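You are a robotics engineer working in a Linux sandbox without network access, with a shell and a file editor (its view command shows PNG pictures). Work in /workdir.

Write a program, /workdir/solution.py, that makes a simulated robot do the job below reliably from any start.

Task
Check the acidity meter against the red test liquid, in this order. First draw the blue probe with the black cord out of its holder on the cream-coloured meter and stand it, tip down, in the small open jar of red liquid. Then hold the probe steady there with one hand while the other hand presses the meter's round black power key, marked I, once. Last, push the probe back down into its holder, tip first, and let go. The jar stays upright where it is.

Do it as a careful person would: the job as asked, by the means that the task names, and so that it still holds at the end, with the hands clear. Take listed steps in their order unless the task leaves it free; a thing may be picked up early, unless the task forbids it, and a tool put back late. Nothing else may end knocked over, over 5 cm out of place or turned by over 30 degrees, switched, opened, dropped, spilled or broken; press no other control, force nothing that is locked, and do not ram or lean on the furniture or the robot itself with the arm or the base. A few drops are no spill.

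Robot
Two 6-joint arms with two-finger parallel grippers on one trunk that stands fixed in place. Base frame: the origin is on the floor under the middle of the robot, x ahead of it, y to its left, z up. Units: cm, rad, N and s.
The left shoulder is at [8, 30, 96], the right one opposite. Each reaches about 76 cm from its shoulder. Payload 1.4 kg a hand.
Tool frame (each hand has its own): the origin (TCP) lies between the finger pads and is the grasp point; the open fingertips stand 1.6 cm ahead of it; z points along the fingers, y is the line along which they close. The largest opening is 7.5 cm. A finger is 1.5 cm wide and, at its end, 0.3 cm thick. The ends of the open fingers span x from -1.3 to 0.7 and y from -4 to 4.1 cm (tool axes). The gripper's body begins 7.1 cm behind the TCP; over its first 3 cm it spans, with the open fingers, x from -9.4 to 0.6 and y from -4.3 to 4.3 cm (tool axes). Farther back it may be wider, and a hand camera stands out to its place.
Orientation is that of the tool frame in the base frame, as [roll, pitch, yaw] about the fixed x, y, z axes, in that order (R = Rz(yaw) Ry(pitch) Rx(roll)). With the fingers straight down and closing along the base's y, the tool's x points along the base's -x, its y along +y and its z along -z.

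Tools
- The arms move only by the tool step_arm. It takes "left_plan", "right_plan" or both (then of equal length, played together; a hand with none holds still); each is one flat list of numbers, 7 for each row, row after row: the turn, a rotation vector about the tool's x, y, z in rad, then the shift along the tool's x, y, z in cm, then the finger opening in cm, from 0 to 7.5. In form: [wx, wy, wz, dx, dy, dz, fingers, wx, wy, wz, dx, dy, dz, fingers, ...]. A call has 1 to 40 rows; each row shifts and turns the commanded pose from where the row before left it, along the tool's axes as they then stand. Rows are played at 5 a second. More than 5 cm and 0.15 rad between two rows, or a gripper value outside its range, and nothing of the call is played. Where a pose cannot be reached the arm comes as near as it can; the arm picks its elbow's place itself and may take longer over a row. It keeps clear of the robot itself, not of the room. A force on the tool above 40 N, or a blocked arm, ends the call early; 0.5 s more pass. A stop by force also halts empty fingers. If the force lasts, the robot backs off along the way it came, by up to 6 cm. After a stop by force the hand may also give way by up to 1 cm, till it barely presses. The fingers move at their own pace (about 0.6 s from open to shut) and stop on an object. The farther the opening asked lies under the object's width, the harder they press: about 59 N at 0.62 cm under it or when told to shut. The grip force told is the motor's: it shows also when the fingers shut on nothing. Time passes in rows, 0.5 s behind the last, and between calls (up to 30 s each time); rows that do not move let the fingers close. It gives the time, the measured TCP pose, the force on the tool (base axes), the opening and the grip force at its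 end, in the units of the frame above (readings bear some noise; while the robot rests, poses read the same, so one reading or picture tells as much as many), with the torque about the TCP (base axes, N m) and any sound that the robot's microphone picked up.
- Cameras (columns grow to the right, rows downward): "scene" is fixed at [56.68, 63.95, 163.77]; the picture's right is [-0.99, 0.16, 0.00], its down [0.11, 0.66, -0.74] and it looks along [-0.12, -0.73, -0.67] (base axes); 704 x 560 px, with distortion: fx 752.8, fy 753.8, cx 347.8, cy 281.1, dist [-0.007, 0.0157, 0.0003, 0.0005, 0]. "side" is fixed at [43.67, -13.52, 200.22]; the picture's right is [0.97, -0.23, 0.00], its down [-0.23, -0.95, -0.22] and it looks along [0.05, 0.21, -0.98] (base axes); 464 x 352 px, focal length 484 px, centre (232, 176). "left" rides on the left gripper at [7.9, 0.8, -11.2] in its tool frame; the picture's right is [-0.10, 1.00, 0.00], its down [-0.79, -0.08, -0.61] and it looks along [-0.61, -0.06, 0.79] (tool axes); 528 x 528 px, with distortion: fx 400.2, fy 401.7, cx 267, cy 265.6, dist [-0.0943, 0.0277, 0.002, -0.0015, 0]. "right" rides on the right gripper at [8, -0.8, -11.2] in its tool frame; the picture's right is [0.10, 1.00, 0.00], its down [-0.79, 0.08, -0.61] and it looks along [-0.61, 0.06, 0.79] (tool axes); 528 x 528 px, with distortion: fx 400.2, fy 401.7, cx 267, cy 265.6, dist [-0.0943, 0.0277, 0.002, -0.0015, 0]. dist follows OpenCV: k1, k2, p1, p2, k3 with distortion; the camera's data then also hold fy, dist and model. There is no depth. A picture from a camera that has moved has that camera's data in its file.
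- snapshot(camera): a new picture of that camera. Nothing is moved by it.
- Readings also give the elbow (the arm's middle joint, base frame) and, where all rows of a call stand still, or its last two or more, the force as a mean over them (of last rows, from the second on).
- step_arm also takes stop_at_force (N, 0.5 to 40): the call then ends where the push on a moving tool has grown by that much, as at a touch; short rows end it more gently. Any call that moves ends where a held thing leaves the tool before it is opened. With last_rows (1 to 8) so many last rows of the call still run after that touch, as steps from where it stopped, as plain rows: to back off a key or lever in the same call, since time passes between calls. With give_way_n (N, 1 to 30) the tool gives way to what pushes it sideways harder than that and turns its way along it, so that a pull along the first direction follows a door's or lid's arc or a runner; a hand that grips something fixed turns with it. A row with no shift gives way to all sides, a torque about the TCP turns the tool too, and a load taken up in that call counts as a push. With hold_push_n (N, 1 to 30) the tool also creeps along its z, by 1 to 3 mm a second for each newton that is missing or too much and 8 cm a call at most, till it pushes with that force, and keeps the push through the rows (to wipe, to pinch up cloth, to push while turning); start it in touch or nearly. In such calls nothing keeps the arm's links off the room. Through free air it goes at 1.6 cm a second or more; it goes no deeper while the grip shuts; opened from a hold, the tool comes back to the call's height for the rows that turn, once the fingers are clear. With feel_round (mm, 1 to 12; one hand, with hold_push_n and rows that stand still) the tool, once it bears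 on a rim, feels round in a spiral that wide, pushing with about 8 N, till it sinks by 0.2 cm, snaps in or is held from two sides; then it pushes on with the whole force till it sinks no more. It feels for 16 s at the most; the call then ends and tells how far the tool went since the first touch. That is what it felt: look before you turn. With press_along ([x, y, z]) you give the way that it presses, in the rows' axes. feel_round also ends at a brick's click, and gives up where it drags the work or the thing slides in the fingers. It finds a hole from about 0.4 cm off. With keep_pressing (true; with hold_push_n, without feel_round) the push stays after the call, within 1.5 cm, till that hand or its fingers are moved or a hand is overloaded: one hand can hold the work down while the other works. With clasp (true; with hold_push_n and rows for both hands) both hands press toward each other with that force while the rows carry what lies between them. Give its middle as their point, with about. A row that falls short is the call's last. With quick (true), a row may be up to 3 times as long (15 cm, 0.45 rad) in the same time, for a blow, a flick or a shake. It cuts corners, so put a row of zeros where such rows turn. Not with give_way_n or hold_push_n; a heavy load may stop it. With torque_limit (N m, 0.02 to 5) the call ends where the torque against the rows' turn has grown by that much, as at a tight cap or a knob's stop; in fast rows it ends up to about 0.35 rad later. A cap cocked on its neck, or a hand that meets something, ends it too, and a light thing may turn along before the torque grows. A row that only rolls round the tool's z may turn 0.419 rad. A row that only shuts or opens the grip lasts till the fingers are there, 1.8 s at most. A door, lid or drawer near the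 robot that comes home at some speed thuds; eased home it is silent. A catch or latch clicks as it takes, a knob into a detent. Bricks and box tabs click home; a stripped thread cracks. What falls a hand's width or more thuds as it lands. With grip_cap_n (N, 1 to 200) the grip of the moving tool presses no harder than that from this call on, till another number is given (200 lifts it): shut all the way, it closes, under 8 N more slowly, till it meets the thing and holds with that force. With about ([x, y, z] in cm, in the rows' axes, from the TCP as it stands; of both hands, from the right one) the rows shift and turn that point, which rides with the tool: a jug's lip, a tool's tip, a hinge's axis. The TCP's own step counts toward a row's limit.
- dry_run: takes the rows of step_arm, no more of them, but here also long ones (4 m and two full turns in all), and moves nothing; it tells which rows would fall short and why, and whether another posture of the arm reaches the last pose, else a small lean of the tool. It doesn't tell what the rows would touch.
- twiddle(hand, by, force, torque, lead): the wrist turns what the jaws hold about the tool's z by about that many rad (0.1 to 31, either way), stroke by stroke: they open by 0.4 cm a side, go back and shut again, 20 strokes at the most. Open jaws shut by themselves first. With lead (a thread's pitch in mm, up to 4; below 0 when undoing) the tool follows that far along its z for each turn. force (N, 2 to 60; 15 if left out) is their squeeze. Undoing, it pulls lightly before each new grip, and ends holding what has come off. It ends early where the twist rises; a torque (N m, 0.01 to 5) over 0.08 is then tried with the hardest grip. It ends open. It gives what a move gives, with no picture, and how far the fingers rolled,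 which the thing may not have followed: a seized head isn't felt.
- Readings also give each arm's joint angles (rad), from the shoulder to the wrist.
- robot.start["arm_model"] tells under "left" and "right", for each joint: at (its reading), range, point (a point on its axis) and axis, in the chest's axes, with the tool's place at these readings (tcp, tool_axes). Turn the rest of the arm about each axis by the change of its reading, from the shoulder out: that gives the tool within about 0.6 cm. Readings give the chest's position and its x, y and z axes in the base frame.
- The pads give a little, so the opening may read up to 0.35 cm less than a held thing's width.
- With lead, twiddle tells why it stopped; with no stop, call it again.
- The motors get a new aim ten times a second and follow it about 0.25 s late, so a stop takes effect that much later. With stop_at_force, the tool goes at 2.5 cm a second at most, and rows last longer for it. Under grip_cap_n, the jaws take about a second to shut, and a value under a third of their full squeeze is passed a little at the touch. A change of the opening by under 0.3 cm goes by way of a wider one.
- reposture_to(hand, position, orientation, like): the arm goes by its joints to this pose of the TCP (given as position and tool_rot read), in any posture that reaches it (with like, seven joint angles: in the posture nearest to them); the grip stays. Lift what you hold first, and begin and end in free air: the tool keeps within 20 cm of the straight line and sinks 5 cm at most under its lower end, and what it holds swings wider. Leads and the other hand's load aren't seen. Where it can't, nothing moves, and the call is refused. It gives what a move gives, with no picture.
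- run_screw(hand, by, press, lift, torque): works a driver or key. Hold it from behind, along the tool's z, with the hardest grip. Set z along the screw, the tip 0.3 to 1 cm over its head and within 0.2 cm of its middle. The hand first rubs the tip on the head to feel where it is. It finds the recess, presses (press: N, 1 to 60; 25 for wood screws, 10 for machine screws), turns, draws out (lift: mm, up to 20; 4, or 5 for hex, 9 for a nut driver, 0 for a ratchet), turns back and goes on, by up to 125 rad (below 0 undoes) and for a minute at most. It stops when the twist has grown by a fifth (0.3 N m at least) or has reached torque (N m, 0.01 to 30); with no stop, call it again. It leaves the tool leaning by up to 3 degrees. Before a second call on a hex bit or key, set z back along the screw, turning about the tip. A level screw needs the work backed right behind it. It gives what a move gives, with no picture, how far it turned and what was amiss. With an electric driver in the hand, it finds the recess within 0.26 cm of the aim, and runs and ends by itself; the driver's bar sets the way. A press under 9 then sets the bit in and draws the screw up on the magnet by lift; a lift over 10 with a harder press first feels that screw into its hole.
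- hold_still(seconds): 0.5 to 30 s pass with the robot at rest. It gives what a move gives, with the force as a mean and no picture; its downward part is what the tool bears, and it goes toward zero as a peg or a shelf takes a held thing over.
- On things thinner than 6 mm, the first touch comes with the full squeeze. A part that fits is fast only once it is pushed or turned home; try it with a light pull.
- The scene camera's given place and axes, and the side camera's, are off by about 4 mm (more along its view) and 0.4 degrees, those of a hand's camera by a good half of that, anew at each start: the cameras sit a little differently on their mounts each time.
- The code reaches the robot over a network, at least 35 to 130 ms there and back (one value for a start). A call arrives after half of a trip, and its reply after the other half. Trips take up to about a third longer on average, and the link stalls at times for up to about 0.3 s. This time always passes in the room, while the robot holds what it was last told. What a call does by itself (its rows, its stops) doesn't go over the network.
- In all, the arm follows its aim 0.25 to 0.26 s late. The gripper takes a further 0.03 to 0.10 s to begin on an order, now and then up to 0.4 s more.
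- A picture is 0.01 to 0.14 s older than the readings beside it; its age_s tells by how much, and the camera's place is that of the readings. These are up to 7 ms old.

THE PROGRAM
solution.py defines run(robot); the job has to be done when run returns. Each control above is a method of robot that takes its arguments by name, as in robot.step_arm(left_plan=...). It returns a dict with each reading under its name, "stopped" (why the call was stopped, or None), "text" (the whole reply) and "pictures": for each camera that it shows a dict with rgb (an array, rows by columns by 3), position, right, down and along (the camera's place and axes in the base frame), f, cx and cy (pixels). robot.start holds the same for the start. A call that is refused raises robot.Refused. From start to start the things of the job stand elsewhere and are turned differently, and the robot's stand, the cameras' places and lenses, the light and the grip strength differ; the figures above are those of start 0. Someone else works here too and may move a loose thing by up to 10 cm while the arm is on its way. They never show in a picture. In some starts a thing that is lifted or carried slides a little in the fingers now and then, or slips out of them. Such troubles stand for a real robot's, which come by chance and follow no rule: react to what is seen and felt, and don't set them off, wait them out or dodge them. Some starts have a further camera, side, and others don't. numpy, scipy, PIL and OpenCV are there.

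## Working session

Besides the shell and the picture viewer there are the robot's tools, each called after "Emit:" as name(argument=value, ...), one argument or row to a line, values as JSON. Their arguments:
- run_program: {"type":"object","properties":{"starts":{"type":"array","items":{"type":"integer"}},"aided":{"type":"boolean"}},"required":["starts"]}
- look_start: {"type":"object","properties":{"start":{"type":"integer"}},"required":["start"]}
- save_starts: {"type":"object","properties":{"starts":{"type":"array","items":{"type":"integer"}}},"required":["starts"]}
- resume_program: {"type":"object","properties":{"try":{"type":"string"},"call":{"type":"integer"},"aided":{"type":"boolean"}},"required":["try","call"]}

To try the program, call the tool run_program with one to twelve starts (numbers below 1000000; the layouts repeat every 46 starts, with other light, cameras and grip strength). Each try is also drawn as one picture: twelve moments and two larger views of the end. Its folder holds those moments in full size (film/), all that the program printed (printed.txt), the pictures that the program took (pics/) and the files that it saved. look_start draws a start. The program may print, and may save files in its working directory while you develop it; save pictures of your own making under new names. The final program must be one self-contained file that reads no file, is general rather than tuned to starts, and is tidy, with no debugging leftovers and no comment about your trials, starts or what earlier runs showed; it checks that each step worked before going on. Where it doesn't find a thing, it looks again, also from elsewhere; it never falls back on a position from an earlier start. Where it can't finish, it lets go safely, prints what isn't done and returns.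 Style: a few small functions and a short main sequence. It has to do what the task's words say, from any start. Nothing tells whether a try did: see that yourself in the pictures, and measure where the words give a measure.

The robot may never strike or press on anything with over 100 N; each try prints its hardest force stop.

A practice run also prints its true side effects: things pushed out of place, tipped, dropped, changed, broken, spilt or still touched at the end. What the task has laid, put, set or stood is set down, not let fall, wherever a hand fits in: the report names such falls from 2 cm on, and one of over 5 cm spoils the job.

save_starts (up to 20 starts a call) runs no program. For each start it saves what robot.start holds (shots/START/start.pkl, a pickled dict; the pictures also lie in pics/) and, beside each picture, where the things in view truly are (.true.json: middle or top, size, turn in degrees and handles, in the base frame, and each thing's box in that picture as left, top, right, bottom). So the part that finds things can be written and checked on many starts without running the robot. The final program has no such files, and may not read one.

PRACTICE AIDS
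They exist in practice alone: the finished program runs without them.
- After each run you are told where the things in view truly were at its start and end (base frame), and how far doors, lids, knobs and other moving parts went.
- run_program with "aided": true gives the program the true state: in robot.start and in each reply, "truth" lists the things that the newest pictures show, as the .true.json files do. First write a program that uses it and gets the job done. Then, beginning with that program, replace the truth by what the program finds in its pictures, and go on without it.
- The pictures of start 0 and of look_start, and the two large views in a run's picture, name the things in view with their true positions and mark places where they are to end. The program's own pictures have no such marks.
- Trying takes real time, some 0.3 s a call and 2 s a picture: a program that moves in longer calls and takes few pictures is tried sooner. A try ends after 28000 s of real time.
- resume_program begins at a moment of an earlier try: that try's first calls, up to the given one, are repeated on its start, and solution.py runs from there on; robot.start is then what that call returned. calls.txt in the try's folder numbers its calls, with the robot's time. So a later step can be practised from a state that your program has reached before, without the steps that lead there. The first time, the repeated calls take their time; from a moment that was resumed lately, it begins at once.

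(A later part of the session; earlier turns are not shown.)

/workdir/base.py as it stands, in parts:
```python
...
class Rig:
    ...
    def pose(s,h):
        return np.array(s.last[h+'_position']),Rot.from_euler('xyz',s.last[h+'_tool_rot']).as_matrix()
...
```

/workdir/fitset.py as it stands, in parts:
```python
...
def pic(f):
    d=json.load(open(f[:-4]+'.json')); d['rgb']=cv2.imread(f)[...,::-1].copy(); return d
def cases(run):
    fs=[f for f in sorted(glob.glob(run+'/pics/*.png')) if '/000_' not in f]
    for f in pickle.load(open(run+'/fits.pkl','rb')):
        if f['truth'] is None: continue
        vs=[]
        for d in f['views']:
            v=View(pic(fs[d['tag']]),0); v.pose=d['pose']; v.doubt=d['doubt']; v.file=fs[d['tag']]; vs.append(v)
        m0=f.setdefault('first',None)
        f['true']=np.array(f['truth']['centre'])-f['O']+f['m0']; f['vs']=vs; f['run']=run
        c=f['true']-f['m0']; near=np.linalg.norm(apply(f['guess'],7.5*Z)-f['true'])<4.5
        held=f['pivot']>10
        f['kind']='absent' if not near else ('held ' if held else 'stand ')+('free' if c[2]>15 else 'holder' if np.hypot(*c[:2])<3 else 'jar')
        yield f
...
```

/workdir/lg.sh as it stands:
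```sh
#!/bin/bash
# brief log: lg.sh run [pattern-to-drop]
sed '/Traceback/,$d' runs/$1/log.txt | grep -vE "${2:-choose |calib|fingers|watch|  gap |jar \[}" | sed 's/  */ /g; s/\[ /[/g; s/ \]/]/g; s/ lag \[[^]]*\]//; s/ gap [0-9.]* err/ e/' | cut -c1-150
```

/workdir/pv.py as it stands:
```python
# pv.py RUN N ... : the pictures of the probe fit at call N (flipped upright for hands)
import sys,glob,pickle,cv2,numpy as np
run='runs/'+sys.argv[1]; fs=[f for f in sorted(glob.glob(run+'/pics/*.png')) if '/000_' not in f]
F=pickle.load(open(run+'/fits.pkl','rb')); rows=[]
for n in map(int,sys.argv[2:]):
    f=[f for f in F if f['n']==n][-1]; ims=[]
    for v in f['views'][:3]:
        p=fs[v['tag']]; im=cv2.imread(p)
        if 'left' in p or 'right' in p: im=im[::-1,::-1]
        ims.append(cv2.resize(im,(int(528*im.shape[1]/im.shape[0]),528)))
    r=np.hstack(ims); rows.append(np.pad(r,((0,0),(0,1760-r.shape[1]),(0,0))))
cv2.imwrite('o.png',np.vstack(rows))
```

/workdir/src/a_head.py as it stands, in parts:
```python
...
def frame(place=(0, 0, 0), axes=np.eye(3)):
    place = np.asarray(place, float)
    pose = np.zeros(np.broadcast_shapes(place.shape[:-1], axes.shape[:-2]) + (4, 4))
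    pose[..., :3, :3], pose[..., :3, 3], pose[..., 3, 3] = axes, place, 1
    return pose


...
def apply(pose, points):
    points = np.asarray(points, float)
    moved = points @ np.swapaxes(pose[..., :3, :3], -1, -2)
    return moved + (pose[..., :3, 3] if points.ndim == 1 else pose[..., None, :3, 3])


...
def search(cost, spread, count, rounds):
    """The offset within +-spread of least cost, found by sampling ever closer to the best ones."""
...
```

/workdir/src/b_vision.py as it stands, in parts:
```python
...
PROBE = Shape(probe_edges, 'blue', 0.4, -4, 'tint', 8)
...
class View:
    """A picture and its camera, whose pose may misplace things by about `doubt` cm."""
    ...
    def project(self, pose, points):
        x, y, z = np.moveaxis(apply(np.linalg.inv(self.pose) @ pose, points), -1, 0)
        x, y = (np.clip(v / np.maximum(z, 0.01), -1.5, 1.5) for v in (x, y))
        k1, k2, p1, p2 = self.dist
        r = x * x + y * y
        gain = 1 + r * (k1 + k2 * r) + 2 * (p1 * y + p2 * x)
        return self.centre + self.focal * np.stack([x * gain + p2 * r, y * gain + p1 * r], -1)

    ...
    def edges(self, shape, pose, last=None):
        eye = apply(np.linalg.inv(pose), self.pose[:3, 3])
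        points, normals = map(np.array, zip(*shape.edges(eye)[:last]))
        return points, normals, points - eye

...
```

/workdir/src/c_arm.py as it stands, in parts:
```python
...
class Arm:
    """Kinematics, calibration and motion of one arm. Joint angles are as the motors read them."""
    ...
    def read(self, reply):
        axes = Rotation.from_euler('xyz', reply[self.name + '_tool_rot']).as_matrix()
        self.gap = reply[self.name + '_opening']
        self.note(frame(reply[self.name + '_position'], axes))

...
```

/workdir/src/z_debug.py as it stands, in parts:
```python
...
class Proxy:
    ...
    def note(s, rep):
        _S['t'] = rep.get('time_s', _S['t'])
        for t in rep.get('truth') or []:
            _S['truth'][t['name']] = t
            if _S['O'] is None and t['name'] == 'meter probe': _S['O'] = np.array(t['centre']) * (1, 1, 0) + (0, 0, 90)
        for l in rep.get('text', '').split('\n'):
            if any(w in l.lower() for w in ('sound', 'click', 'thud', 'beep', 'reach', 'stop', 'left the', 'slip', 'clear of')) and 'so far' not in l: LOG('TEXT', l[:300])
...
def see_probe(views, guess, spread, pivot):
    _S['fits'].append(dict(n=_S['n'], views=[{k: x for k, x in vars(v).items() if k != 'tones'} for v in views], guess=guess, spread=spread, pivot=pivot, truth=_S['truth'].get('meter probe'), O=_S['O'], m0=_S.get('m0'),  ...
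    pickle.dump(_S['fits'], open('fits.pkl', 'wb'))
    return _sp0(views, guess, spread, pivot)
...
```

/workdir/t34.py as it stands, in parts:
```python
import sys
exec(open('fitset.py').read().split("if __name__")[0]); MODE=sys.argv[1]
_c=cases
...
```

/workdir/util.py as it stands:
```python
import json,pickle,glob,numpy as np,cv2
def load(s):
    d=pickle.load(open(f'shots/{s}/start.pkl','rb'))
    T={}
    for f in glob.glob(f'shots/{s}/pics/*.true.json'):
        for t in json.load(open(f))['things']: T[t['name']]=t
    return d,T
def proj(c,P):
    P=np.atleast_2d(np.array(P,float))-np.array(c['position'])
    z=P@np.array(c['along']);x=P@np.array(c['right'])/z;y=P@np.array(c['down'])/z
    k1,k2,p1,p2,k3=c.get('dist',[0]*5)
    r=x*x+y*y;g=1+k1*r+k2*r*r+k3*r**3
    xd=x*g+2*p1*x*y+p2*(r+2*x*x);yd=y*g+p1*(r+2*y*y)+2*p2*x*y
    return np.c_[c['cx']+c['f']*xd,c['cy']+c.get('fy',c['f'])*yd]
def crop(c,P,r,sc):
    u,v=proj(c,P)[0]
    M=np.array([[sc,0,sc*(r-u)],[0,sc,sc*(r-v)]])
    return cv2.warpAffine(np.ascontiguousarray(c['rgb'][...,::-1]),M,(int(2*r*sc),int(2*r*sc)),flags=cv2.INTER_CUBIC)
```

```bash
cd /workdir && cat > t35.py <<'E'
import re,glob,numpy as np
R=[]
for f in sorted(glob.glob('runs/03[0-9]*/log.txt')):
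    last={}
    for l in open(f):
        m=re.search(r'(?:steer|follow) ([lr]) .*lag \[([^]]*)\]',l)
        if m: last[m[1]]=np.array(m[2].split(),float)
        m=re.search(r'^\s*(\d+).*let_go ([lr])',l)
        if m: v=last[m[2]]; R.append((round(v[1:4].sum(),1),f[5:-8],m[1],m[2],v.tolist()))
R.sort(reverse=True)
for r in R[:14]: print(r)
print(len(R),np.percentile([r[0] for r in R],[10,50,90]))
E
python t35.py; ls runs/033_start53; ls runs/033_start53/pics | sed -n 35,50p
```

```text
(np.float64(10.1), '032_start45', '155', 'l', [0.0, 4.8, -1.5, 6.8, -0.5, -0.5])
(np.float64(9.1), '031_start233', '211', 'r', [0.1, 5.0, 0.5, 3.6, 0.4, -0.0])
(np.float64(6.9), '030_start211', '92', 'l', [0.2, 1.6, 0.8, 4.5, -0.1, 0.5])
(np.float64(4.2), '032_start187', '127', 'l', [0.1, 1.2, 0.3, 2.7, 0.4, 0.0])
(np.float64(4.1), '031_start211', '129', 'l', [0.0, 1.2, 0.5, 2.4, -0.0, -0.0])
(np.float64(3.8), '031_start211', '286', 'r', [-0.0, 0.8, 1.1, 1.9, 0.1, 0.2])
(np.float64(3.7), '032_start233', '148', 'l', [-0.0, 1.0, 0.4, 2.3, -0.0, 0.2])
(np.float64(3.6), '033_start119', '133', 'l', [-0.2, 1.2, 0.3, 2.1, -0.4, 0.3])
(np.float64(3.6), '032_start40', '112', 'l', [-0.2, 1.4, -0.1, 2.3, -0.5, 0.3])
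(np.float64(3.6), '030_start211', '63', 'r', [0.1, 1.4, 0.5, 1.7, -0.1, -0.1])
(np.float64(3.5), '031_start235', '118', 'l', [0.2, 1.1, 0.2, 2.2, 0.2, 0.2])
(np.float64(3.4), '033_start97', '152', 'l', [-0.1, 1.4, 0.3, 1.7, -0.0, 0.2])
(np.float64(3.4), '033_start91', '136', 'l', [0.1, 1.1, -0.1, 2.4, -0.1, 0.4])
(np.float64(3.4), '033_start53', '68', 'r', [0.1, 1.1, 0.2, 2.1, 0.2, 0.1])
101 [-0.3  0.9  3.5]
calls.txt
film
film.png
fits.pkl
log.txt
pics
printed.txt
solution.py
033_left.json
033_left.png
034_scene.json
034_scene.png
039_right.json
039_right.png
040_left.json
040_left.png
041_scene.json
041_scene.png
049_right.json
049_right.png
050_left.json
050_left.png
051_scene.json
051_scene.png
```

```bash
cd /workdir && cat > t36.py <<'E'
import pickle,json,glob
exec(''.join(open(f'src/{p}.py').read() for p in['a_head','b_vision','c_arm']))
from util import load
np.set_printoptions(precision=3,suppress=True,linewidth=200)
class R: pass
r=R(); r.start=load(53)[0]
a=Arm(r,'right',-1); b=Arm(r,'left',1)
fs=sorted(glob.glob('runs/033_start53/pics/06*_right.json'))+sorted(glob.glob('runs/033_start53/pics/05*_right.json'))
for f in fs:
    d=json.load(open(f)); p=frame(d['position'],np.column_stack([d[k] for k in('right','down','along')]))
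    a.note(p@np.linalg.inv(a.given_mount)); print(f,a.q,a.reading[:3,3])
print([ (j['range']) for j in r.start['arm_model']['right']['joints']] if 'joints' in r.start['arm_model']['right'] else r.start['arm_model']['right'])
E
python t36.py
```

```text
runs/033_start53/pics/067_right.json [ 0.7    0.232  1.849 -0.649 -0.031 -0.02 ] [ 49.169   6.9   113.925]
runs/033_start53/pics/057_right.json [ 0.698  0.204  1.84  -0.61  -0.026 -0.022] [ 48.911   6.427 114.955]
{'at': [-0.00349, 0.1384, 0.0, 2.06507, 0.93323, 1.56451, -0.00349], 'range': [[-2.58309, 3.01942], [-1.53589, 2.05949], [0.0, 0.0], [0.03491, 3.05433], [-1.53589, 1.53589], [0.03491, 3.10669], [-2.05949, 2.05949]], 'point': [[6.0, -30.0, -4.09], [8.0, -30.0, 0.0], [8.0, -30.0, 0.0], [11.64, -30.02, 26.15], [34.95, -30.1, 16.5], [38.93, -30.12, 9.12], [35.0, -30.08, 5.57]], 'axis': [[0.0, 0.0, 1.0], [0.0035, 1.0, 0.0], [0.0, 0.0, 0.0], [0.0035, 1.0, 0.0], [0.0035, 1.0, 0.0], [-1.0, 0.0035, -0.0049], [0.005, 0.0063, -1.0]], 'slides': [False, False, False, False, False, False, False], 'tcp': [30.67, -30.0, -7.55], 'tool_axes': [[-1.0, 0.0, -0.005], [0.0, 1.0, 0.0063], [0.005, 0.0063, -1.0]]}
```

```bash
cd /workdir && grep -E "^ *[0-9]+ " runs/033_start76/log.txt | awk '$1>=69 && $1<=172' | grep -E "steer|follow|ink|TEXT|press|hover|calib|METER" | sed 's/  */ /g; s/\[ /[/g; s/ \]/]/g; s/ gap 2.*//; s/steer r//' | awk '/ink/{printf " <%s>", $4; next}{printf "\n%s", substr($0,1,125)}'
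```

```text
 69 133 hover right
 70 138 follow r [-5.14 -6.55 10.76] [2. 24. 15.] el 1.58 lag [-0.2 0.6 -0.4 -0.6 0.4 0.4]
 73 138 calib right [0.76] before [-0. -0.27 0.08] [1. 0.9 -0.5 1.8 0.1 -0.6] [1.11 -0.44 0.4] <0.0>
 73 138 press right
 74 141 follow r [-4.86 -6.67 6.31] [1. 29. 15.] el 1.6 lag [-0.1 0.6 0.1 -0.1 0.2 0.1]
 75 142  [3, 4] [-4.89 -6.67 6.21] [1. 29. 15.] el 1.6 lag [-0.2 0.6 0. 0.2 -0.1 0.2]
 76 145  [1] [-4.82 -6.66 5.03] [1. 30. 15.] el 1.6 lag [-0.1 2.3 -0.1 0.6 -0.1 0.]
 77 147  [3, 4, 5] [-4.89 -6.61 4.89] [4. 30. 6.] el 1.6 lag [-0.1 2.2 0.1 0.4 -0.4 -0.6] <1.5>
 79 148  [3, 4, 5] [-4.9 -6.59 4.88] [5. 30. 5.] el 1.59 lag [-0.2 2.2 0.2 0.4 -0.4 -0.4] <1.5>
 81 150  [3, 4, 5] [-4.91 -6.59 4.87] [5. 30. 5.] el 1.59 lag [-0.2 2.2 0.1 0.4 -0.3 -0.4] <1.5>
 83 151  [3, 4, 5] [-4.92 -6.59 4.85] [5. 30. 4.] el 1.59 lag [-0.2 2.2 0.2 0.4 -0.5 -0.5] <1.5>
 85 152  [3, 4, 5] [-4.93 -6.59 4.85] [5. 30. 3.] el 1.6 lag [-0.2 2.2 0.1 0.5 -0.6 -0.3] <1.5>
 87 154  [3, 4, 5] [-4.9 -6.58 4.83] [6. 30. 2.] el 1.59 lag [-0.2 2.1 0.3 0.4 -0.6 -0.4] <1.5>
 89 155  [3, 4, 5] [-4.9 -6.57 4.83] [6. 30. 2.] el 1.59 lag [-0.3 2.1 0.2 0.6 -0.8 -0.6] <1.5>
 91 156  [3, 4, 5] [-4.9 -6.57 4.82] [6. 30. 1.] el 1.59 lag [-0.2 2. 0.3 0.4 -0.6 -0.4] <1.5>
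 93 158  [3, 4, 5] [-4.89 -6.57 4.82] [6. 30. 0.] el 1.59 lag [-0.2 2.1 0.3 0.6 -0.7 -0.5] <1.5>
 95 159  [3, 4, 5] [-4.89 -6.57 4.82] [7. 30. -0.] el 1.59 lag [-0.2 2.1 0.3 0.6 -0.6 -0.6] <1.5>
 97 160  [3, 4, 5] [-4.88 -6.56 4.81] [7. 30. -1.] el 1.59 lag [-0.2 2. 0.2 0.8 -0.4 -0.3] <4.8>
 99 162  [3, 4, 5] [-4.87 -6.55 4.81] [7. 30. -2.] el 1.59 lag [-0.2 2. 0.3 0.7 -0.5 -0.5] <5.0>
101 163  [3, 4, 5] [-4.87 -6.55 4.81] [8. 30. -2.] el 1.59 lag [-0.2 2. 0.3 0.8 -0.5 -0.6] <5.1>
103 165  [3, 4, 5] [-4.86 -6.55 4.8] [8. 30. -3.] el 1.59 lag [-0.2 2. 0.3 0.8 -0.5 -0.6] <5.2>
105 166  [3, 4, 5] [-4.87 -6.57 4.79] [8. 30. -4.] el 1.59 lag [-0.1 2. 0.2 0.9 -0.2 -0.2] <5.2>
107 167  [3, 4, 5] [-4.86 -6.55 4.8] [9. 30. -5.] el 1.59 lag [-0.1 2. 0.3 0.8 -0.2 -0.2] <5.2>
109 169  [3, 4, 5] [-4.85 -6.55 4.81] [9. 30. -5.] el 1.59 lag [-0.1 2. 0.4 0.8 -0.2 -0.3] <5.0>
111 170  [3, 4, 5] [-4.84 -6.53 4.82] [9. 30. -6.] el 1.59 lag [-0. 2. 0.3 1. -0.1 -0.3] <5.0>
113 171  [3, 4, 5] [-4.83 -6.52 4.83] [9. 30. -7.] el 1.59 lag [-0.1 2. 0.3 1.2 -0.3 -0.5] <4.9>
115 173  [3, 4, 5] [-4.8 -6.49 4.81] [10. 30. -7.] el 1.59 lag [-0.1 1.9 0.3 1.2 -0.2 -0.6] <4.9>
117 174  [3, 4, 5] [-4.78 -6.5 4.82] [10. 30. -8.] el 1.59 lag [0. 1.9 0.4 1.2 0.1 -0.5] <4.8>
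119 175  [3, 4, 5] [-4.76 -6.48 4.84] [11. 30. -8.] el 1.59 lag [-0. 1.8 0.7 0.9 0.1 -0.5] <4.9>
121 177  [3, 4, 5] [-4.75 -6.47 4.85] [11. 30. -9.] el 1.58 lag [-0. 1.8 0.7 0.9 0.1 -0.5] <4.8>
123 178  [3, 4, 5] [-4.74 -6.48 4.88] [11. 30. -10.] el 1.59 lag [0.1 1.8 0.7 1. 0.3 -0.6] <4.9>
125 180  [3, 4, 5] [-4.72 -6.47 4.9] [11. 30. -11.] el 1.58 lag [-0. 1.8 0.9 0.8 0.2 -0.3] <4.9>
127 181  [3, 4, 5] [-4.7 -6.46 4.9] [11. 30. -11.] el 1.58 lag [-0. 1.8 0.9 0.9 0.1 -0.7] <5.0>
129 183  [3, 4, 5] [-4.5 -6.43 5.03] [6. 29. 4.] el 1.58 lag [-0. 1.6 1. 0.3 0.3 0.7]
130 186  [1] [-4.78 -6.55 6.72] [6. 28. 5.] el 1.59 lag [0.1 -1.1 0.2 0.2 0.3 0.2]
130 186 hover right
131 191 follow r [-5.05 -6.64 10.68] [2. 25. 16.] el 1.58 lag [-0.1 0.4 -0.4 0.4 0.4 0.3]
134 191 METER [0.02 0.09 0.] 0.6
134 191 calib right [0.77] before [0.01 -0.07 0.02] [1.1 0.9 -0.5 1.8 0.2 -0.5] [1.12 -0.5 0.42] <0.0>
134 191 press right
135 194 follow r [-4.76 -6.5 6.2] [1. 29. 15.] el 1.57 lag [0.1 0.4 -0.2 0.2 0.3 0.3]
136 197  [1] [-4.72 -6.57 5.09] [1. 31. 14.] el 1.57 lag [0.1 2.1 0.1 -0.1 0.2 0.1]
137 199  [3, 4, 5] [-4.79 -6.5 4.93] [4. 31. 6.] el 1.57 lag [0.1 2. 0.1 0. -0.2 -0.4] <1.5>
139 200  [3, 4, 5] [-4.8 -6.46 4.91] [5. 31. 5.] el 1.56 lag [0. 2. 0.2 -0.1 -0.3 -0.4] <1.5>
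141 202  [3, 4, 5] [-4.81 -6.45 4.9] [5. 31. 4.] el 1.56 lag [-0. 1.9 0.3 -0.2 -0.3 -0.4] <1.5>
143 203  [3, 4, 5] [-4.81 -6.49 4.9] [5. 31. 4.] el 1.56 lag [0. 1.9 0.3 -0.3 -0.4 -0.5] <1.5>
145 205  [3, 4, 5] [-4.82 -6.46 4.88] [5. 31. 3.] el 1.56 lag [-0.1 1.9 0.3 -0.1 -0.6 -0.5] <1.5>
147 206  [3, 4, 5] [-4.81 -6.45 4.89] [5. 31. 2.] el 1.56 lag [-0. 1.9 0.4 -0.2 -0.5 -0.6] <1.5>
149 207  [3, 4, 5] [-4.78 -6.44 4.9] [6. 31. 2.] el 1.56 lag [-0. 1.9 0.4 -0.1 -0.4 -0.4] <1.5>
151 209  [3, 4, 5] [-4.78 -6.43 4.89] [6. 31. 1.] el 1.56 lag [-0. 1.8 0.4 -0.1 -0.5 -0.5] <1.5>
153 210  [3, 4, 5] [-4.78 -6.44 4.9] [6. 31. 0.] el 1.56 lag [-0. 1.9 0.3 0.1 -0.5 -0.5] <1.5>
155 211 TEXT heard: click
155 211  [3, 4, 5] [-4.76 -6.42 4.9] [7. 31. -1.] el 1.56 lag [-0. 1.8 0.4 0.2 -0.5 -0.3] <1.5>
157 213  [3, 4, 5] [-4.76 -6.41 4.89] [7. 31. -1.] el 1.56 lag [-0. 1.8 0.3 0.2 -0.5 -0.5] <5.1>
159 214  [3, 4, 5] [-4.35 -6.4 5.25] [1. 30. 15.] el 1.56 lag [0. 1.7 0.4 0.1 0.2 0.4]
160 218  [1] [-4.43 -6.54 7.14] [1. 28. 16.] el 1.57 lag [0.2 -1.1 0. 0.2 0.2 0.2]
160 218 hover right
161 223 follow r [-5.12 -6.52 10.61] [2. 25. 16.] el 1.59 lag [-0.2 0.7 -1. 0.5 -0.1 -0.3]
164 223 calib right [0.76] before [0.01 0.02 0.03] [1. 0.9 -0.4 1.8 0.1 -0.6] [1.12 -0.42 0.43] <5.1>
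167 238 follow r [-26.76 6.72 18.2] [53. 49. -0.] el 1.34 lag [0.4 -0.8 -0.2 0.2 -0.1 -0.1] gap 7.48 err [0.15 -0.12 -0.09]
168 244 follow l [-19.55 16.76 8.63] [-30. 1. -1.] el 2.03 lag [-0.1 -0.9 -1. 0.4 -0.1 0.2] gap 1.43 err [-0.01 -0.02 -0.8]
169 246 steer l [1] [-19.61 16.87 9.77] [-30. 0. -1.] el 2.02 lag [-0.2 -1.2 -0.5 -0.4 -0.3 0.] gap 1.43
170 247 steer l [1] [-19.68 16.9 10.44] [-30. -1. -0.] el 2.02 lag [-0.1 -0.9 -0.6 -0.4 -0.2 -0.] gap 1.43
```

```bash
cd /workdir && for f in runs/03[0-3]*/log.txt; do echo -n "${f:5:-8} "; awk '/ press r/{printf "|"} /heard: click/{printf "C"} / ink /{v=$4; if(v!=p) printf "%s ", v; p=v} END{print ""}' $f | cut -c1-150; done; ./lg.sh 033_start76 "watch|jar \[|calib|meter\?|fingers|choose" | awk '$1>=174 && $1<=250' | cut -c1-100
```

```text
030_start103 |1.5 1.4 1.3 C1.2 5.2 5.1 
030_start114 |1.5 1.4 C5.1 
030_start143 
030_start145 |1.5 1.4 1.3 1.2 1.1 C1.0 4.5 5.1 
030_start165 |1.2 1.1 1.0 C5.2 5.0 
030_start187 |1.4 1.3 1.2 1.1 1.0 C4.4 5.0 
030_start211 
030_start217 |1.5 1.4 1.3 1.2 C1.1 5.5 5.0 
030_start218 |1.0 C5.2 5.1 
030_start219 |1.2 1.1 1.0 C5.9 5.0 
031_start143 |1.2 1.1 1.0 C4.4 5.4 
031_start187 |1.3 1.2 1.1 1.0 C4.4 5.0 
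031_start211 |1.5 1.4 1.3 1.2 C5.5 5.1 
031_start219 |1.0 C5.5 5.1 
031_start220 |1.5 1.4 1.3 1.2 C5.0 
031_start221 |1.5 1.3 C5.9 5.1 
031_start233 |1.2 1.1 1.0 C4.7 5.1 
031_start235 |1.5 1.4 1.3 1.2 1.1 C5.1 5.2 
032_start187 |1.5 1.4 1.3 1.2 1.1 1.0 C4.4 5.1 
032_start211 |1.5 1.4 1.3 1.2 1.1 C5.0 5.1 
032_start233 |1.5 1.4 1.3 C5.5 5.1 
032_start38 |1.4 1.3 1.2 1.1 1.0 C5.7 5.0 
032_start39 |1.5 1.4 1.3 1.2 C5.7 5.0 
032_start40 |1.5 C5.2 5.1 
032_start42 |1.5 1.4 1.3 C1.2 6.1 4.9 
032_start43 |1.5 C5.4 5.2 
032_start44 |1.3 1.2 1.1 1.0 C5.6 4.9 
032_start45 |1.5 C5.0 5.1 
033_start119 |1.5 1.4 1.3 1.2 C5.3 5.1 
033_start53 
033_start61 |1.5 1.4 1.3 C1.2 5.5 5.0 
033_start62 |1.5 C6.1 5.3 
033_start64 |1.0 C5.3 5.1 
033_start65 |1.5 1.4 1.3 1.2 1.1 C1.0 5.1 
033_start66 |1.5 1.4 1.3 C5.9 4.9 
033_start75 |1.5 1.4 1.3 C1.2 5.0 5.1 
033_start76 |1.5 4.8 5.0 5.1 5.2 5.0 4.9 4.8 4.9 4.8 4.9 5.0 0.0 |1.5 C5.1 
033_start91 |1.5 C5.6 5.1 
033_start95 |1.5 1.4 1.3 1.2 C5.2 5.1 
033_start97 |1.5 1.4 1.3 1.2 C6.0 5.0 
174 247 probe [-19.16 16.75 17.62] tip [-19.6 17.13 10.14] tilt 4.4 [0.52 0.88 0.19 0.77] 
174 247 held [0.33 0.11 12.75] pitch -5 gap 1.43
174 247 stand_in_holder left
174 247 carry left
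175 254 follow r [-44.36 -28.03 24.85] [-15. 59. 1.] el 1.45 e [-0.17 0.06 -0.23]
176 264 follow l [-0.4 0.33 11.43] [-23. -15. -3.] el 0.74 e [-0.02 -0.11 -0.35]
177 268 follow r [-17.05 -10.27 16.74] [26. 52. 2.] el 1.19 e [0.03 -0.11 0.04]
177 268 enter_holder left
177 268 line_up left
181 268 probe [-0.71 0.9 19.05] tip [0.42 0.23 11.67] tilt 10.1 [0.46 0.92 0. 0.54] 
181 268 held [-0.19 -0.02 12.63] pitch -5 gap 1.43
182 271 steer l [1] [0.41 0.18 11.17] [-23. -15. -3.] el 0.74 gap 1.43
183 273 steer l [1] [0.44 0.16 11.03] [-23. -15. -3.] el 0.74 gap 1.43
184 274 steer l [1] [0.55 0.14 9.76] [-23. -14. -3.] el 0.74 gap 1.43
185 276 steer l [3, 4] [0.17 0.35 8.7] [-23. -11. -2.] el 0.73 gap 1.43
186 278 steer l [3, 4] [-0.02 0.18 8.43] [-24. -11. -2.] el 0.73 gap 1.43
187 279 steer l [3, 4] [-0.17 0.16 8.21] [-24. -10. -2.] el 0.73 gap 1.43
191 279 probe [-0.71 0.47 15.67] tip [-0.03 0.13 8.21] tilt 5.8 [0.5 0.92 0. 0.52] 
191 279 held [-0.15 -0.06 12.61] pitch -5 gap 1.43
192 282 steer l [1] [-0.22 0.18 8.27] [-24. -10. -2.] el 0.73 gap 1.43
193 284 steer l [1] [-0.2 0.13 8.3] [-25. -11. -2.] el 0.74 gap 1.43
194 285 steer l [1] [-0.22 0.18 8.34] [-24. -11. -2.] el 0.74 gap 1.43
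195 287 steer l [1] [-0.3 0.23 8.67] [-25. -10. -2.] el 0.73 gap 1.43
196 289 steer l [1] [-0.35 0.31 8.97] [-25. -10. -2.] el 0.73 gap 1.43
197 290 steer l [3, 4] [-0.28 0.33 9.17] [-24. -11. -2.] el 0.73 gap 1.43
198 292 steer l [3, 4] [-0.16 0.3 9.39] [-24. -11. -2.] el 0.73 gap 1.43
202 292 probe [-1.03 0.38 16.68] tip [-0.52 -0.17 9.22] tilt 5.8 [0.48 0.96 0.15 0.65] 
202 292 held [-0.13 0.12 12.78] pitch -6 gap 1.43
203 295 steer l [3, 4] [-0.53 0.01 9.43] [-23. -12. -2.] el 0.73 gap 1.43
204 296 steer l [3, 4] [-0.33 0.16 9.68] [-22. -12. -2.] el 0.73 gap 1.43
205 298 steer l [3, 4] [-0.28 0.23 9.75] [-22. -12. -3.] el 0.73 gap 1.43
206 299 steer l [3, 4] [-0.12 0.17 10.17] [-22. -13. -3.] el 0.73 gap 1.43
207 300 steer l [3, 4] [-0.16 0.23 10.07] [-22. -13. -3.] el 0.73 gap 1.43
211 300 probe [-0.67 0.98 17.59] tip [0.01 0.27 10.16] tilt 7.5 [0.46 1. 0.08 0.67] 
211 300 held [-0.12 0.07 12.72] pitch -6 gap 1.43
212 303 steer l [1] [-0.15 0.25 10.28] [-22. -13. -3.] el 0.73 gap 1.43
213 305 steer l [1] [-0.09 0.46 10.18] [-21. -13. -3.] el 0.72 gap 1.43
214 307 steer l [1] [-0.08 0.32 10.24] [-21. -13. -3.] el 0.72 gap 1.43
215 308 steer l [1] [-0.06 0.37 9.7] [-22. -13. -3.] el 0.73 gap 1.43
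216 310 steer l [3, 4] [-0.09 0.26 9.65] [-22. -13. -3.] el 0.73 gap 1.43
217 311 steer l [3, 4] [-0.22 0.3 9.38] [-22. -12. -2.] el 0.73 gap 1.43
221 311 probe [-0.49 1.05 16.89] tip [0.23 0.49 9.45] tilt 7.0 [0.46 0.92 0. 0.52] 
221 311 held [-0.12 -0.03 12.65] pitch -5 gap 1.43
222 314 steer l [3, 4] [-0.17 0.37 8.91] [-23. -11. -2.] el 0.72 gap 1.43
223 315 steer l [3, 4] [-0.16 0.28 8.79] [-23. -11. -2.] el 0.72 gap 1.43
227 315 probe [-0.73 0.61 16.19] tip [-0.2 0.06 8.73] tilt 5.8 [0.46 0.98 0.12 0.62] 
227 315 held [-0.11 0.03 12.71] pitch -6 gap 1.43
228 318 steer l [3, 4] [-0.49 0.2 8.37] [-23. -10. -2.] el 0.72 gap 1.43
229 319 steer l [3, 4] [-0.32 0.21 8.66] [-23. -11. -2.] el 0.72 gap 1.43
230 321 steer l [3, 4] [-0.15 0.21 9.04] [-23. -12. -2.] el 0.72 gap 1.43
231 322 steer l [1] [-0.09 0.16 9.11] [-23. -12. -2.] el 0.72 gap 1.43
232 324 steer l [1] [-0.09 0.18 8.68] [-22. -12. -2.] el 0.72 gap 1.43
233 326 steer l [1] [-0.1 0.15 7.23] [-22. -11. -2.] el 0.72 gap 1.43
234 327 steer l [1] [-0.09 0.18 6.91] [-23. -10. -2.] el 0.72 gap 1.43
235 329 steer l [1] [-0.1 0.23 6.73] [-22. -10. -2.] el 0.72 gap 1.43
239 329 probe [0.08 0.9 14.29] tip [0.9 0.68 6.84] tilt 6.5 [0.46 0.92 0. 0.56] 
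239 329 held [-0.21 -0.11 12.64] pitch -4 gap 1.43
240 335 follow l [0.07 0.02 2.62] [-23. -8. 0.] el 0.74 e [-0.01 -0.1 -0.18]
241 337 steer l [1] [0.03 0.07 1.95] [-23. -7. 0.] el 0.72 gap 1.43
242 338 steer l [1] [0.12 0.14 1.62] [-23. -7. 0.] el 0.72 gap 1.43
243 340 steer l [1] [-0.01 0.07 1.12] [-23. -7. 0.] el 0.73 gap 1.43
244 341 steer l [1] [0.04 0.08 1.08] [-23. -7. 0.] el 0.72 gap 1.43
245 343 steer l [1] [-0.01 -0.02 1.05] [-23. -7. 0.] el 0.72 gap 1.43
249 343 probe [-0. 0.04 8.56] tip [0.39 -0.08 1.07] tilt 3.1 [0.29 0.35 0. 0.1] 
249 343 held [0.07 0.08 12.57] pitch -4 gap 1.43
249 343 let_go left
250 346 gap l 4.53
```

```bash
cd /workdir && ./lg.sh 033_start76 "watch|jar \[|fingers|choose|steer" | awk '$1>=174 && $1<=250' | cut -c1-140; python pv.py 033_start76 202 239
```

```text
174 247 probe [-19.16 16.75 17.62] tip [-19.6 17.13 10.14] tilt 4.4 [0.52 0.88 0.19 0.77] 
174 247 held [0.33 0.11 12.75] pitch -5 gap 1.43
174 247 stand_in_holder left
174 247 carry left
175 254 follow r [-44.36 -28.03 24.85] [-15. 59. 1.] el 1.45 e [-0.17 0.06 -0.23]
176 264 follow l [-0.4 0.33 11.43] [-23. -15. -3.] el 0.74 e [-0.02 -0.11 -0.35]
177 268 follow r [-17.05 -10.27 16.74] [26. 52. 2.] el 1.19 e [0.03 -0.11 0.04]
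177 268 enter_holder left
177 268 line_up left
181 268 calib right [0.99] before [-0.05 0.18 -0.09] [1.1 0.9 -0.7 1.7 0.3 -0.5] [1.02 -0.55 0.3]
181 268 probe [-0.71 0.9 19.05] tip [0.42 0.23 11.67] tilt 10.1 [0.46 0.92 0. 0.54] 
181 268 held [-0.19 -0.02 12.63] pitch -5 gap 1.43
191 279 calib right [0.99] before [-0.03 -0. -0.02] [0.9 0.9 -0.6 1.7 0.2 -0.5] [0.99 -0.41 0.3]
191 279 probe [-0.71 0.47 15.67] tip [-0.03 0.13 8.21] tilt 5.8 [0.5 0.92 0. 0.52] 
191 279 held [-0.15 -0.06 12.61] pitch -5 gap 1.43
202 292 calib right [0.99] before [0.02 0.04 -0.02] [1.1 0.9 -0.7 1.7 0.3 -0.5] [1.02 -0.54 0.3]
202 292 probe [-1.03 0.38 16.68] tip [-0.52 -0.17 9.22] tilt 5.8 [0.48 0.96 0.15 0.65] 
202 292 held [-0.13 0.12 12.78] pitch -6 gap 1.43
211 300 calib right [0.99] before [-0. 0.03 -0.02] [1. 0.9 -0.7 1.7 0.3 -0.5] [1.02 -0.52 0.3]
211 300 probe [-0.67 0.98 17.59] tip [0.01 0.27 10.16] tilt 7.5 [0.46 1. 0.08 0.67] 
211 300 held [-0.12 0.07 12.72] pitch -6 gap 1.43
221 311 calib right [0.99] before [0.01 -0. -0.02] [1. 0.9 -0.7 1.8 0.2 -0.5] [1.02 -0.5 0.31]
221 311 probe [-0.49 1.05 16.89] tip [0.23 0.49 9.45] tilt 7.0 [0.46 0.92 0. 0.52] 
221 311 held [-0.12 -0.03 12.65] pitch -5 gap 1.43
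227 315 calib right [0.99] before [-0.01 0.01 -0.02] [1. 1. -0.7 1.7 0.2 -0.5] [1.01 -0.47 0.32]
227 315 probe [-0.73 0.61 16.19] tip [-0.2 0.06 8.73] tilt 5.8 [0.46 0.98 0.12 0.62] 
227 315 held [-0.11 0.03 12.71] pitch -6 gap 1.43
239 329 calib right [0.99] before [0.01 0. -0.02] [1. 1. -0.7 1.8 0.2 -0.5] [1.01 -0.49 0.32]
239 329 probe [0.08 0.9 14.29] tip [0.9 0.68 6.84] tilt 6.5 [0.46 0.92 0. 0.56] 
239 329 held [-0.21 -0.11 12.64] pitch -4 gap 1.43
240 335 follow l [0.07 0.02 2.62] [-23. -8. 0.] el 0.74 e [-0.01 -0.1 -0.18]
249 343 calib right [0.99] before [-0.01 -0.02 -0.02] [0.9 1. -0.7 1.7 0.2 -0.6] [1. -0.43 0.33]
249 343 probe [-0. 0.04 8.56] tip [0.39 -0.08 1.07] tilt 3.1 [0.29 0.35 0. 0.1] 
249 343 held [0.07 0.08 12.57] pitch -4 gap 1.43
249 343 let_go left
250 346 gap l 4.53
```

View /workdir/o.png

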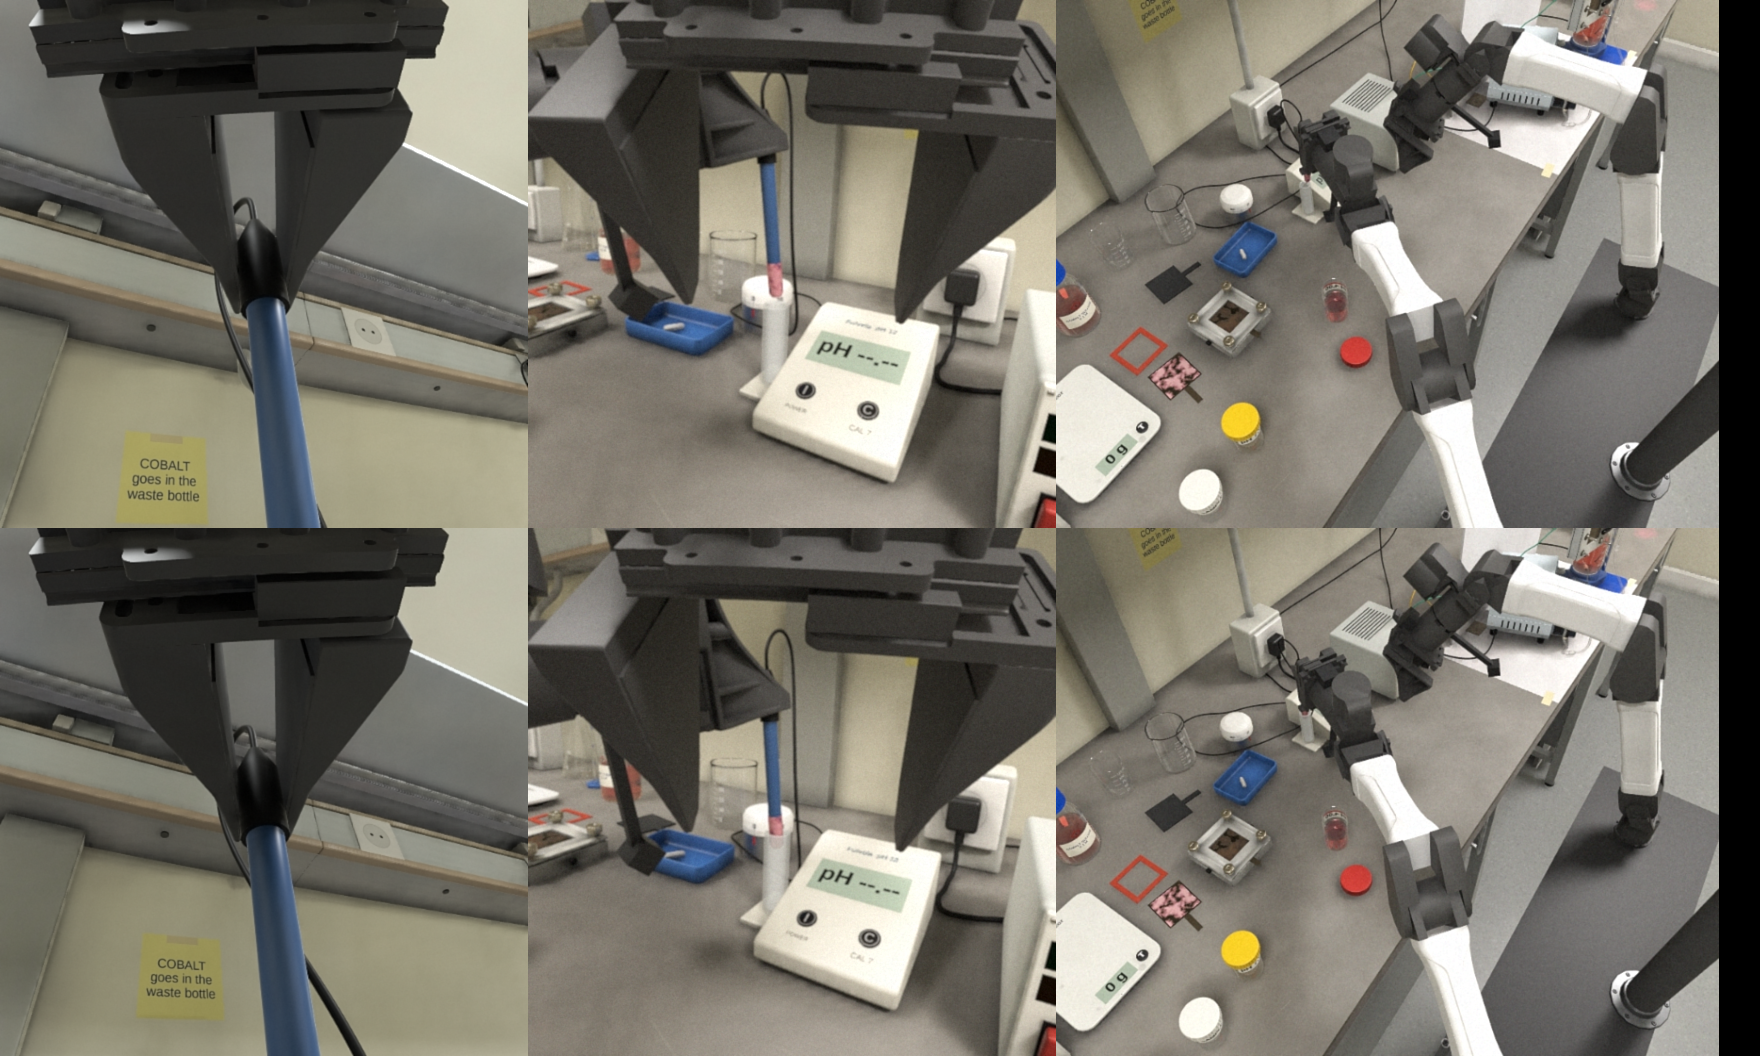

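```bash
cd /workdir && export OMP_NUM_THREADS=1 OPENBLAS_NUM_THREADS=1; cat > t37.py <<'E'
import sys
exec(open('fitset.py').read().split("def cases")[0])
run='runs/'+sys.argv[1]; fs=[f for f in sorted(glob.glob(run+'/pics/*.png')) if '/000_' not in f]
F=pickle.load(open(run+'/fits.pkl','rb')); rows=[]
for n in map(int,sys.argv[2:]):
    f=[f for f in F if f['n']==n][-1]; vs=[]
    for d in f['views']:
        v=View(pic(fs[d['tag']]),0); v.pose=d['pose']; v.doubt=d['doubt']; v.file=fs[d['tag']]; vs.append(v)
    print(n,'guess',f['guess'][:3,3]-f['m0'],[v.doubt for v in vs])
    for sub in (vs,vs,vs,vs[:3],vs[:3],vs[:2]):
        p,_=see_probe(sub,f['guess'],f['spread'],f['pivot']); print('   ',len(sub),p[:3,3]-f['m0'],p[:3,2],round(_,2))
    p,_=see_probe(vs,f['guess'],f['spread'],f['pivot']); ims=[]
    for v in vs:
        im=cv2.imread(v.file); c=v.project(p,7*Z); s=v.focal[0]/np.linalg.norm(v.pose[:3,3]-apply(p,7*Z)); k=400/(18*s)
        M=np.array([[k,0,200-k*c[0]],[0,k,200-k*c[1]]]); im=cv2.warpAffine(im,M,(400,400),flags=cv2.INTER_CUBIC)
        for u in v.project(p,v.edges(PROBE,p)[0]): cv2.circle(im,tuple((M@np.r_[u,1]).round().astype(int)),1,(0,255,0),-1)
        ims.append(im)
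    rows.append(np.hstack(ims))
cv2.imwrite('o.png',np.vstack(rows))
E
python t37.py 033_start76 202 221 239
```

```text
202 guess [0.01 0.26 9.42] [0.2, 0.05, 0.07, 0.07]
    4 [0.16 0.29 9.3 ] [-0.11  0.05  0.99] 1.92
    4 [-0.07  0.14  9.28] [-0.1   0.06  0.99] 1.92
    4 [-0.52 -0.18  9.24] [-0.07  0.07  0.99] 2.15
    3 [-0.58 -0.2   9.24] [-0.07  0.07  0.99] 1.58
    3 [-0.58 -0.2   9.24] [-0.07  0.07  0.99] 1.58
    2 [-0.59 -0.18  9.23] [-0.07  0.07  1.  ] 1.44
221 guess [-0.03  0.26  9.37] [0.2, 0.05, 0.07, 0.07]
    4 [0.03 0.33 9.44] [-0.09  0.08  0.99] 2.21
    4 [0.14 0.42 9.44] [-0.09  0.08  0.99] 1.92
    4 [0.08 0.38 9.43] [-0.09  0.08  0.99] 1.96
    3 [0.   0.31 9.44] [-0.09  0.08  0.99] 1.56
    3 [-0.    0.31  9.44] [-0.09  0.08  0.99] 1.54
    2 [-0.03  0.32  9.43] [-0.08  0.08  0.99] 1.44
239 guess [0.09 0.17 6.72] [0.2, 0.05, 0.07, 0.07]
    4 [0.9  0.68 6.84] [-0.11  0.03  0.99] 1.94
    4 [0.9  0.68 6.84] [-0.11  0.03  0.99] 1.94
    4 [0.89 0.67 6.84] [-0.11  0.03  0.99] 1.94
    3 [-0.    0.15  6.79] [-0.06  0.06  1.  ] 1.38
    3 [0.09 0.21 6.78] [-0.06  0.06  1.  ] 1.35
    2 [0.21 0.29 6.79] [-0.07  0.05  1.  ] 1.31
```

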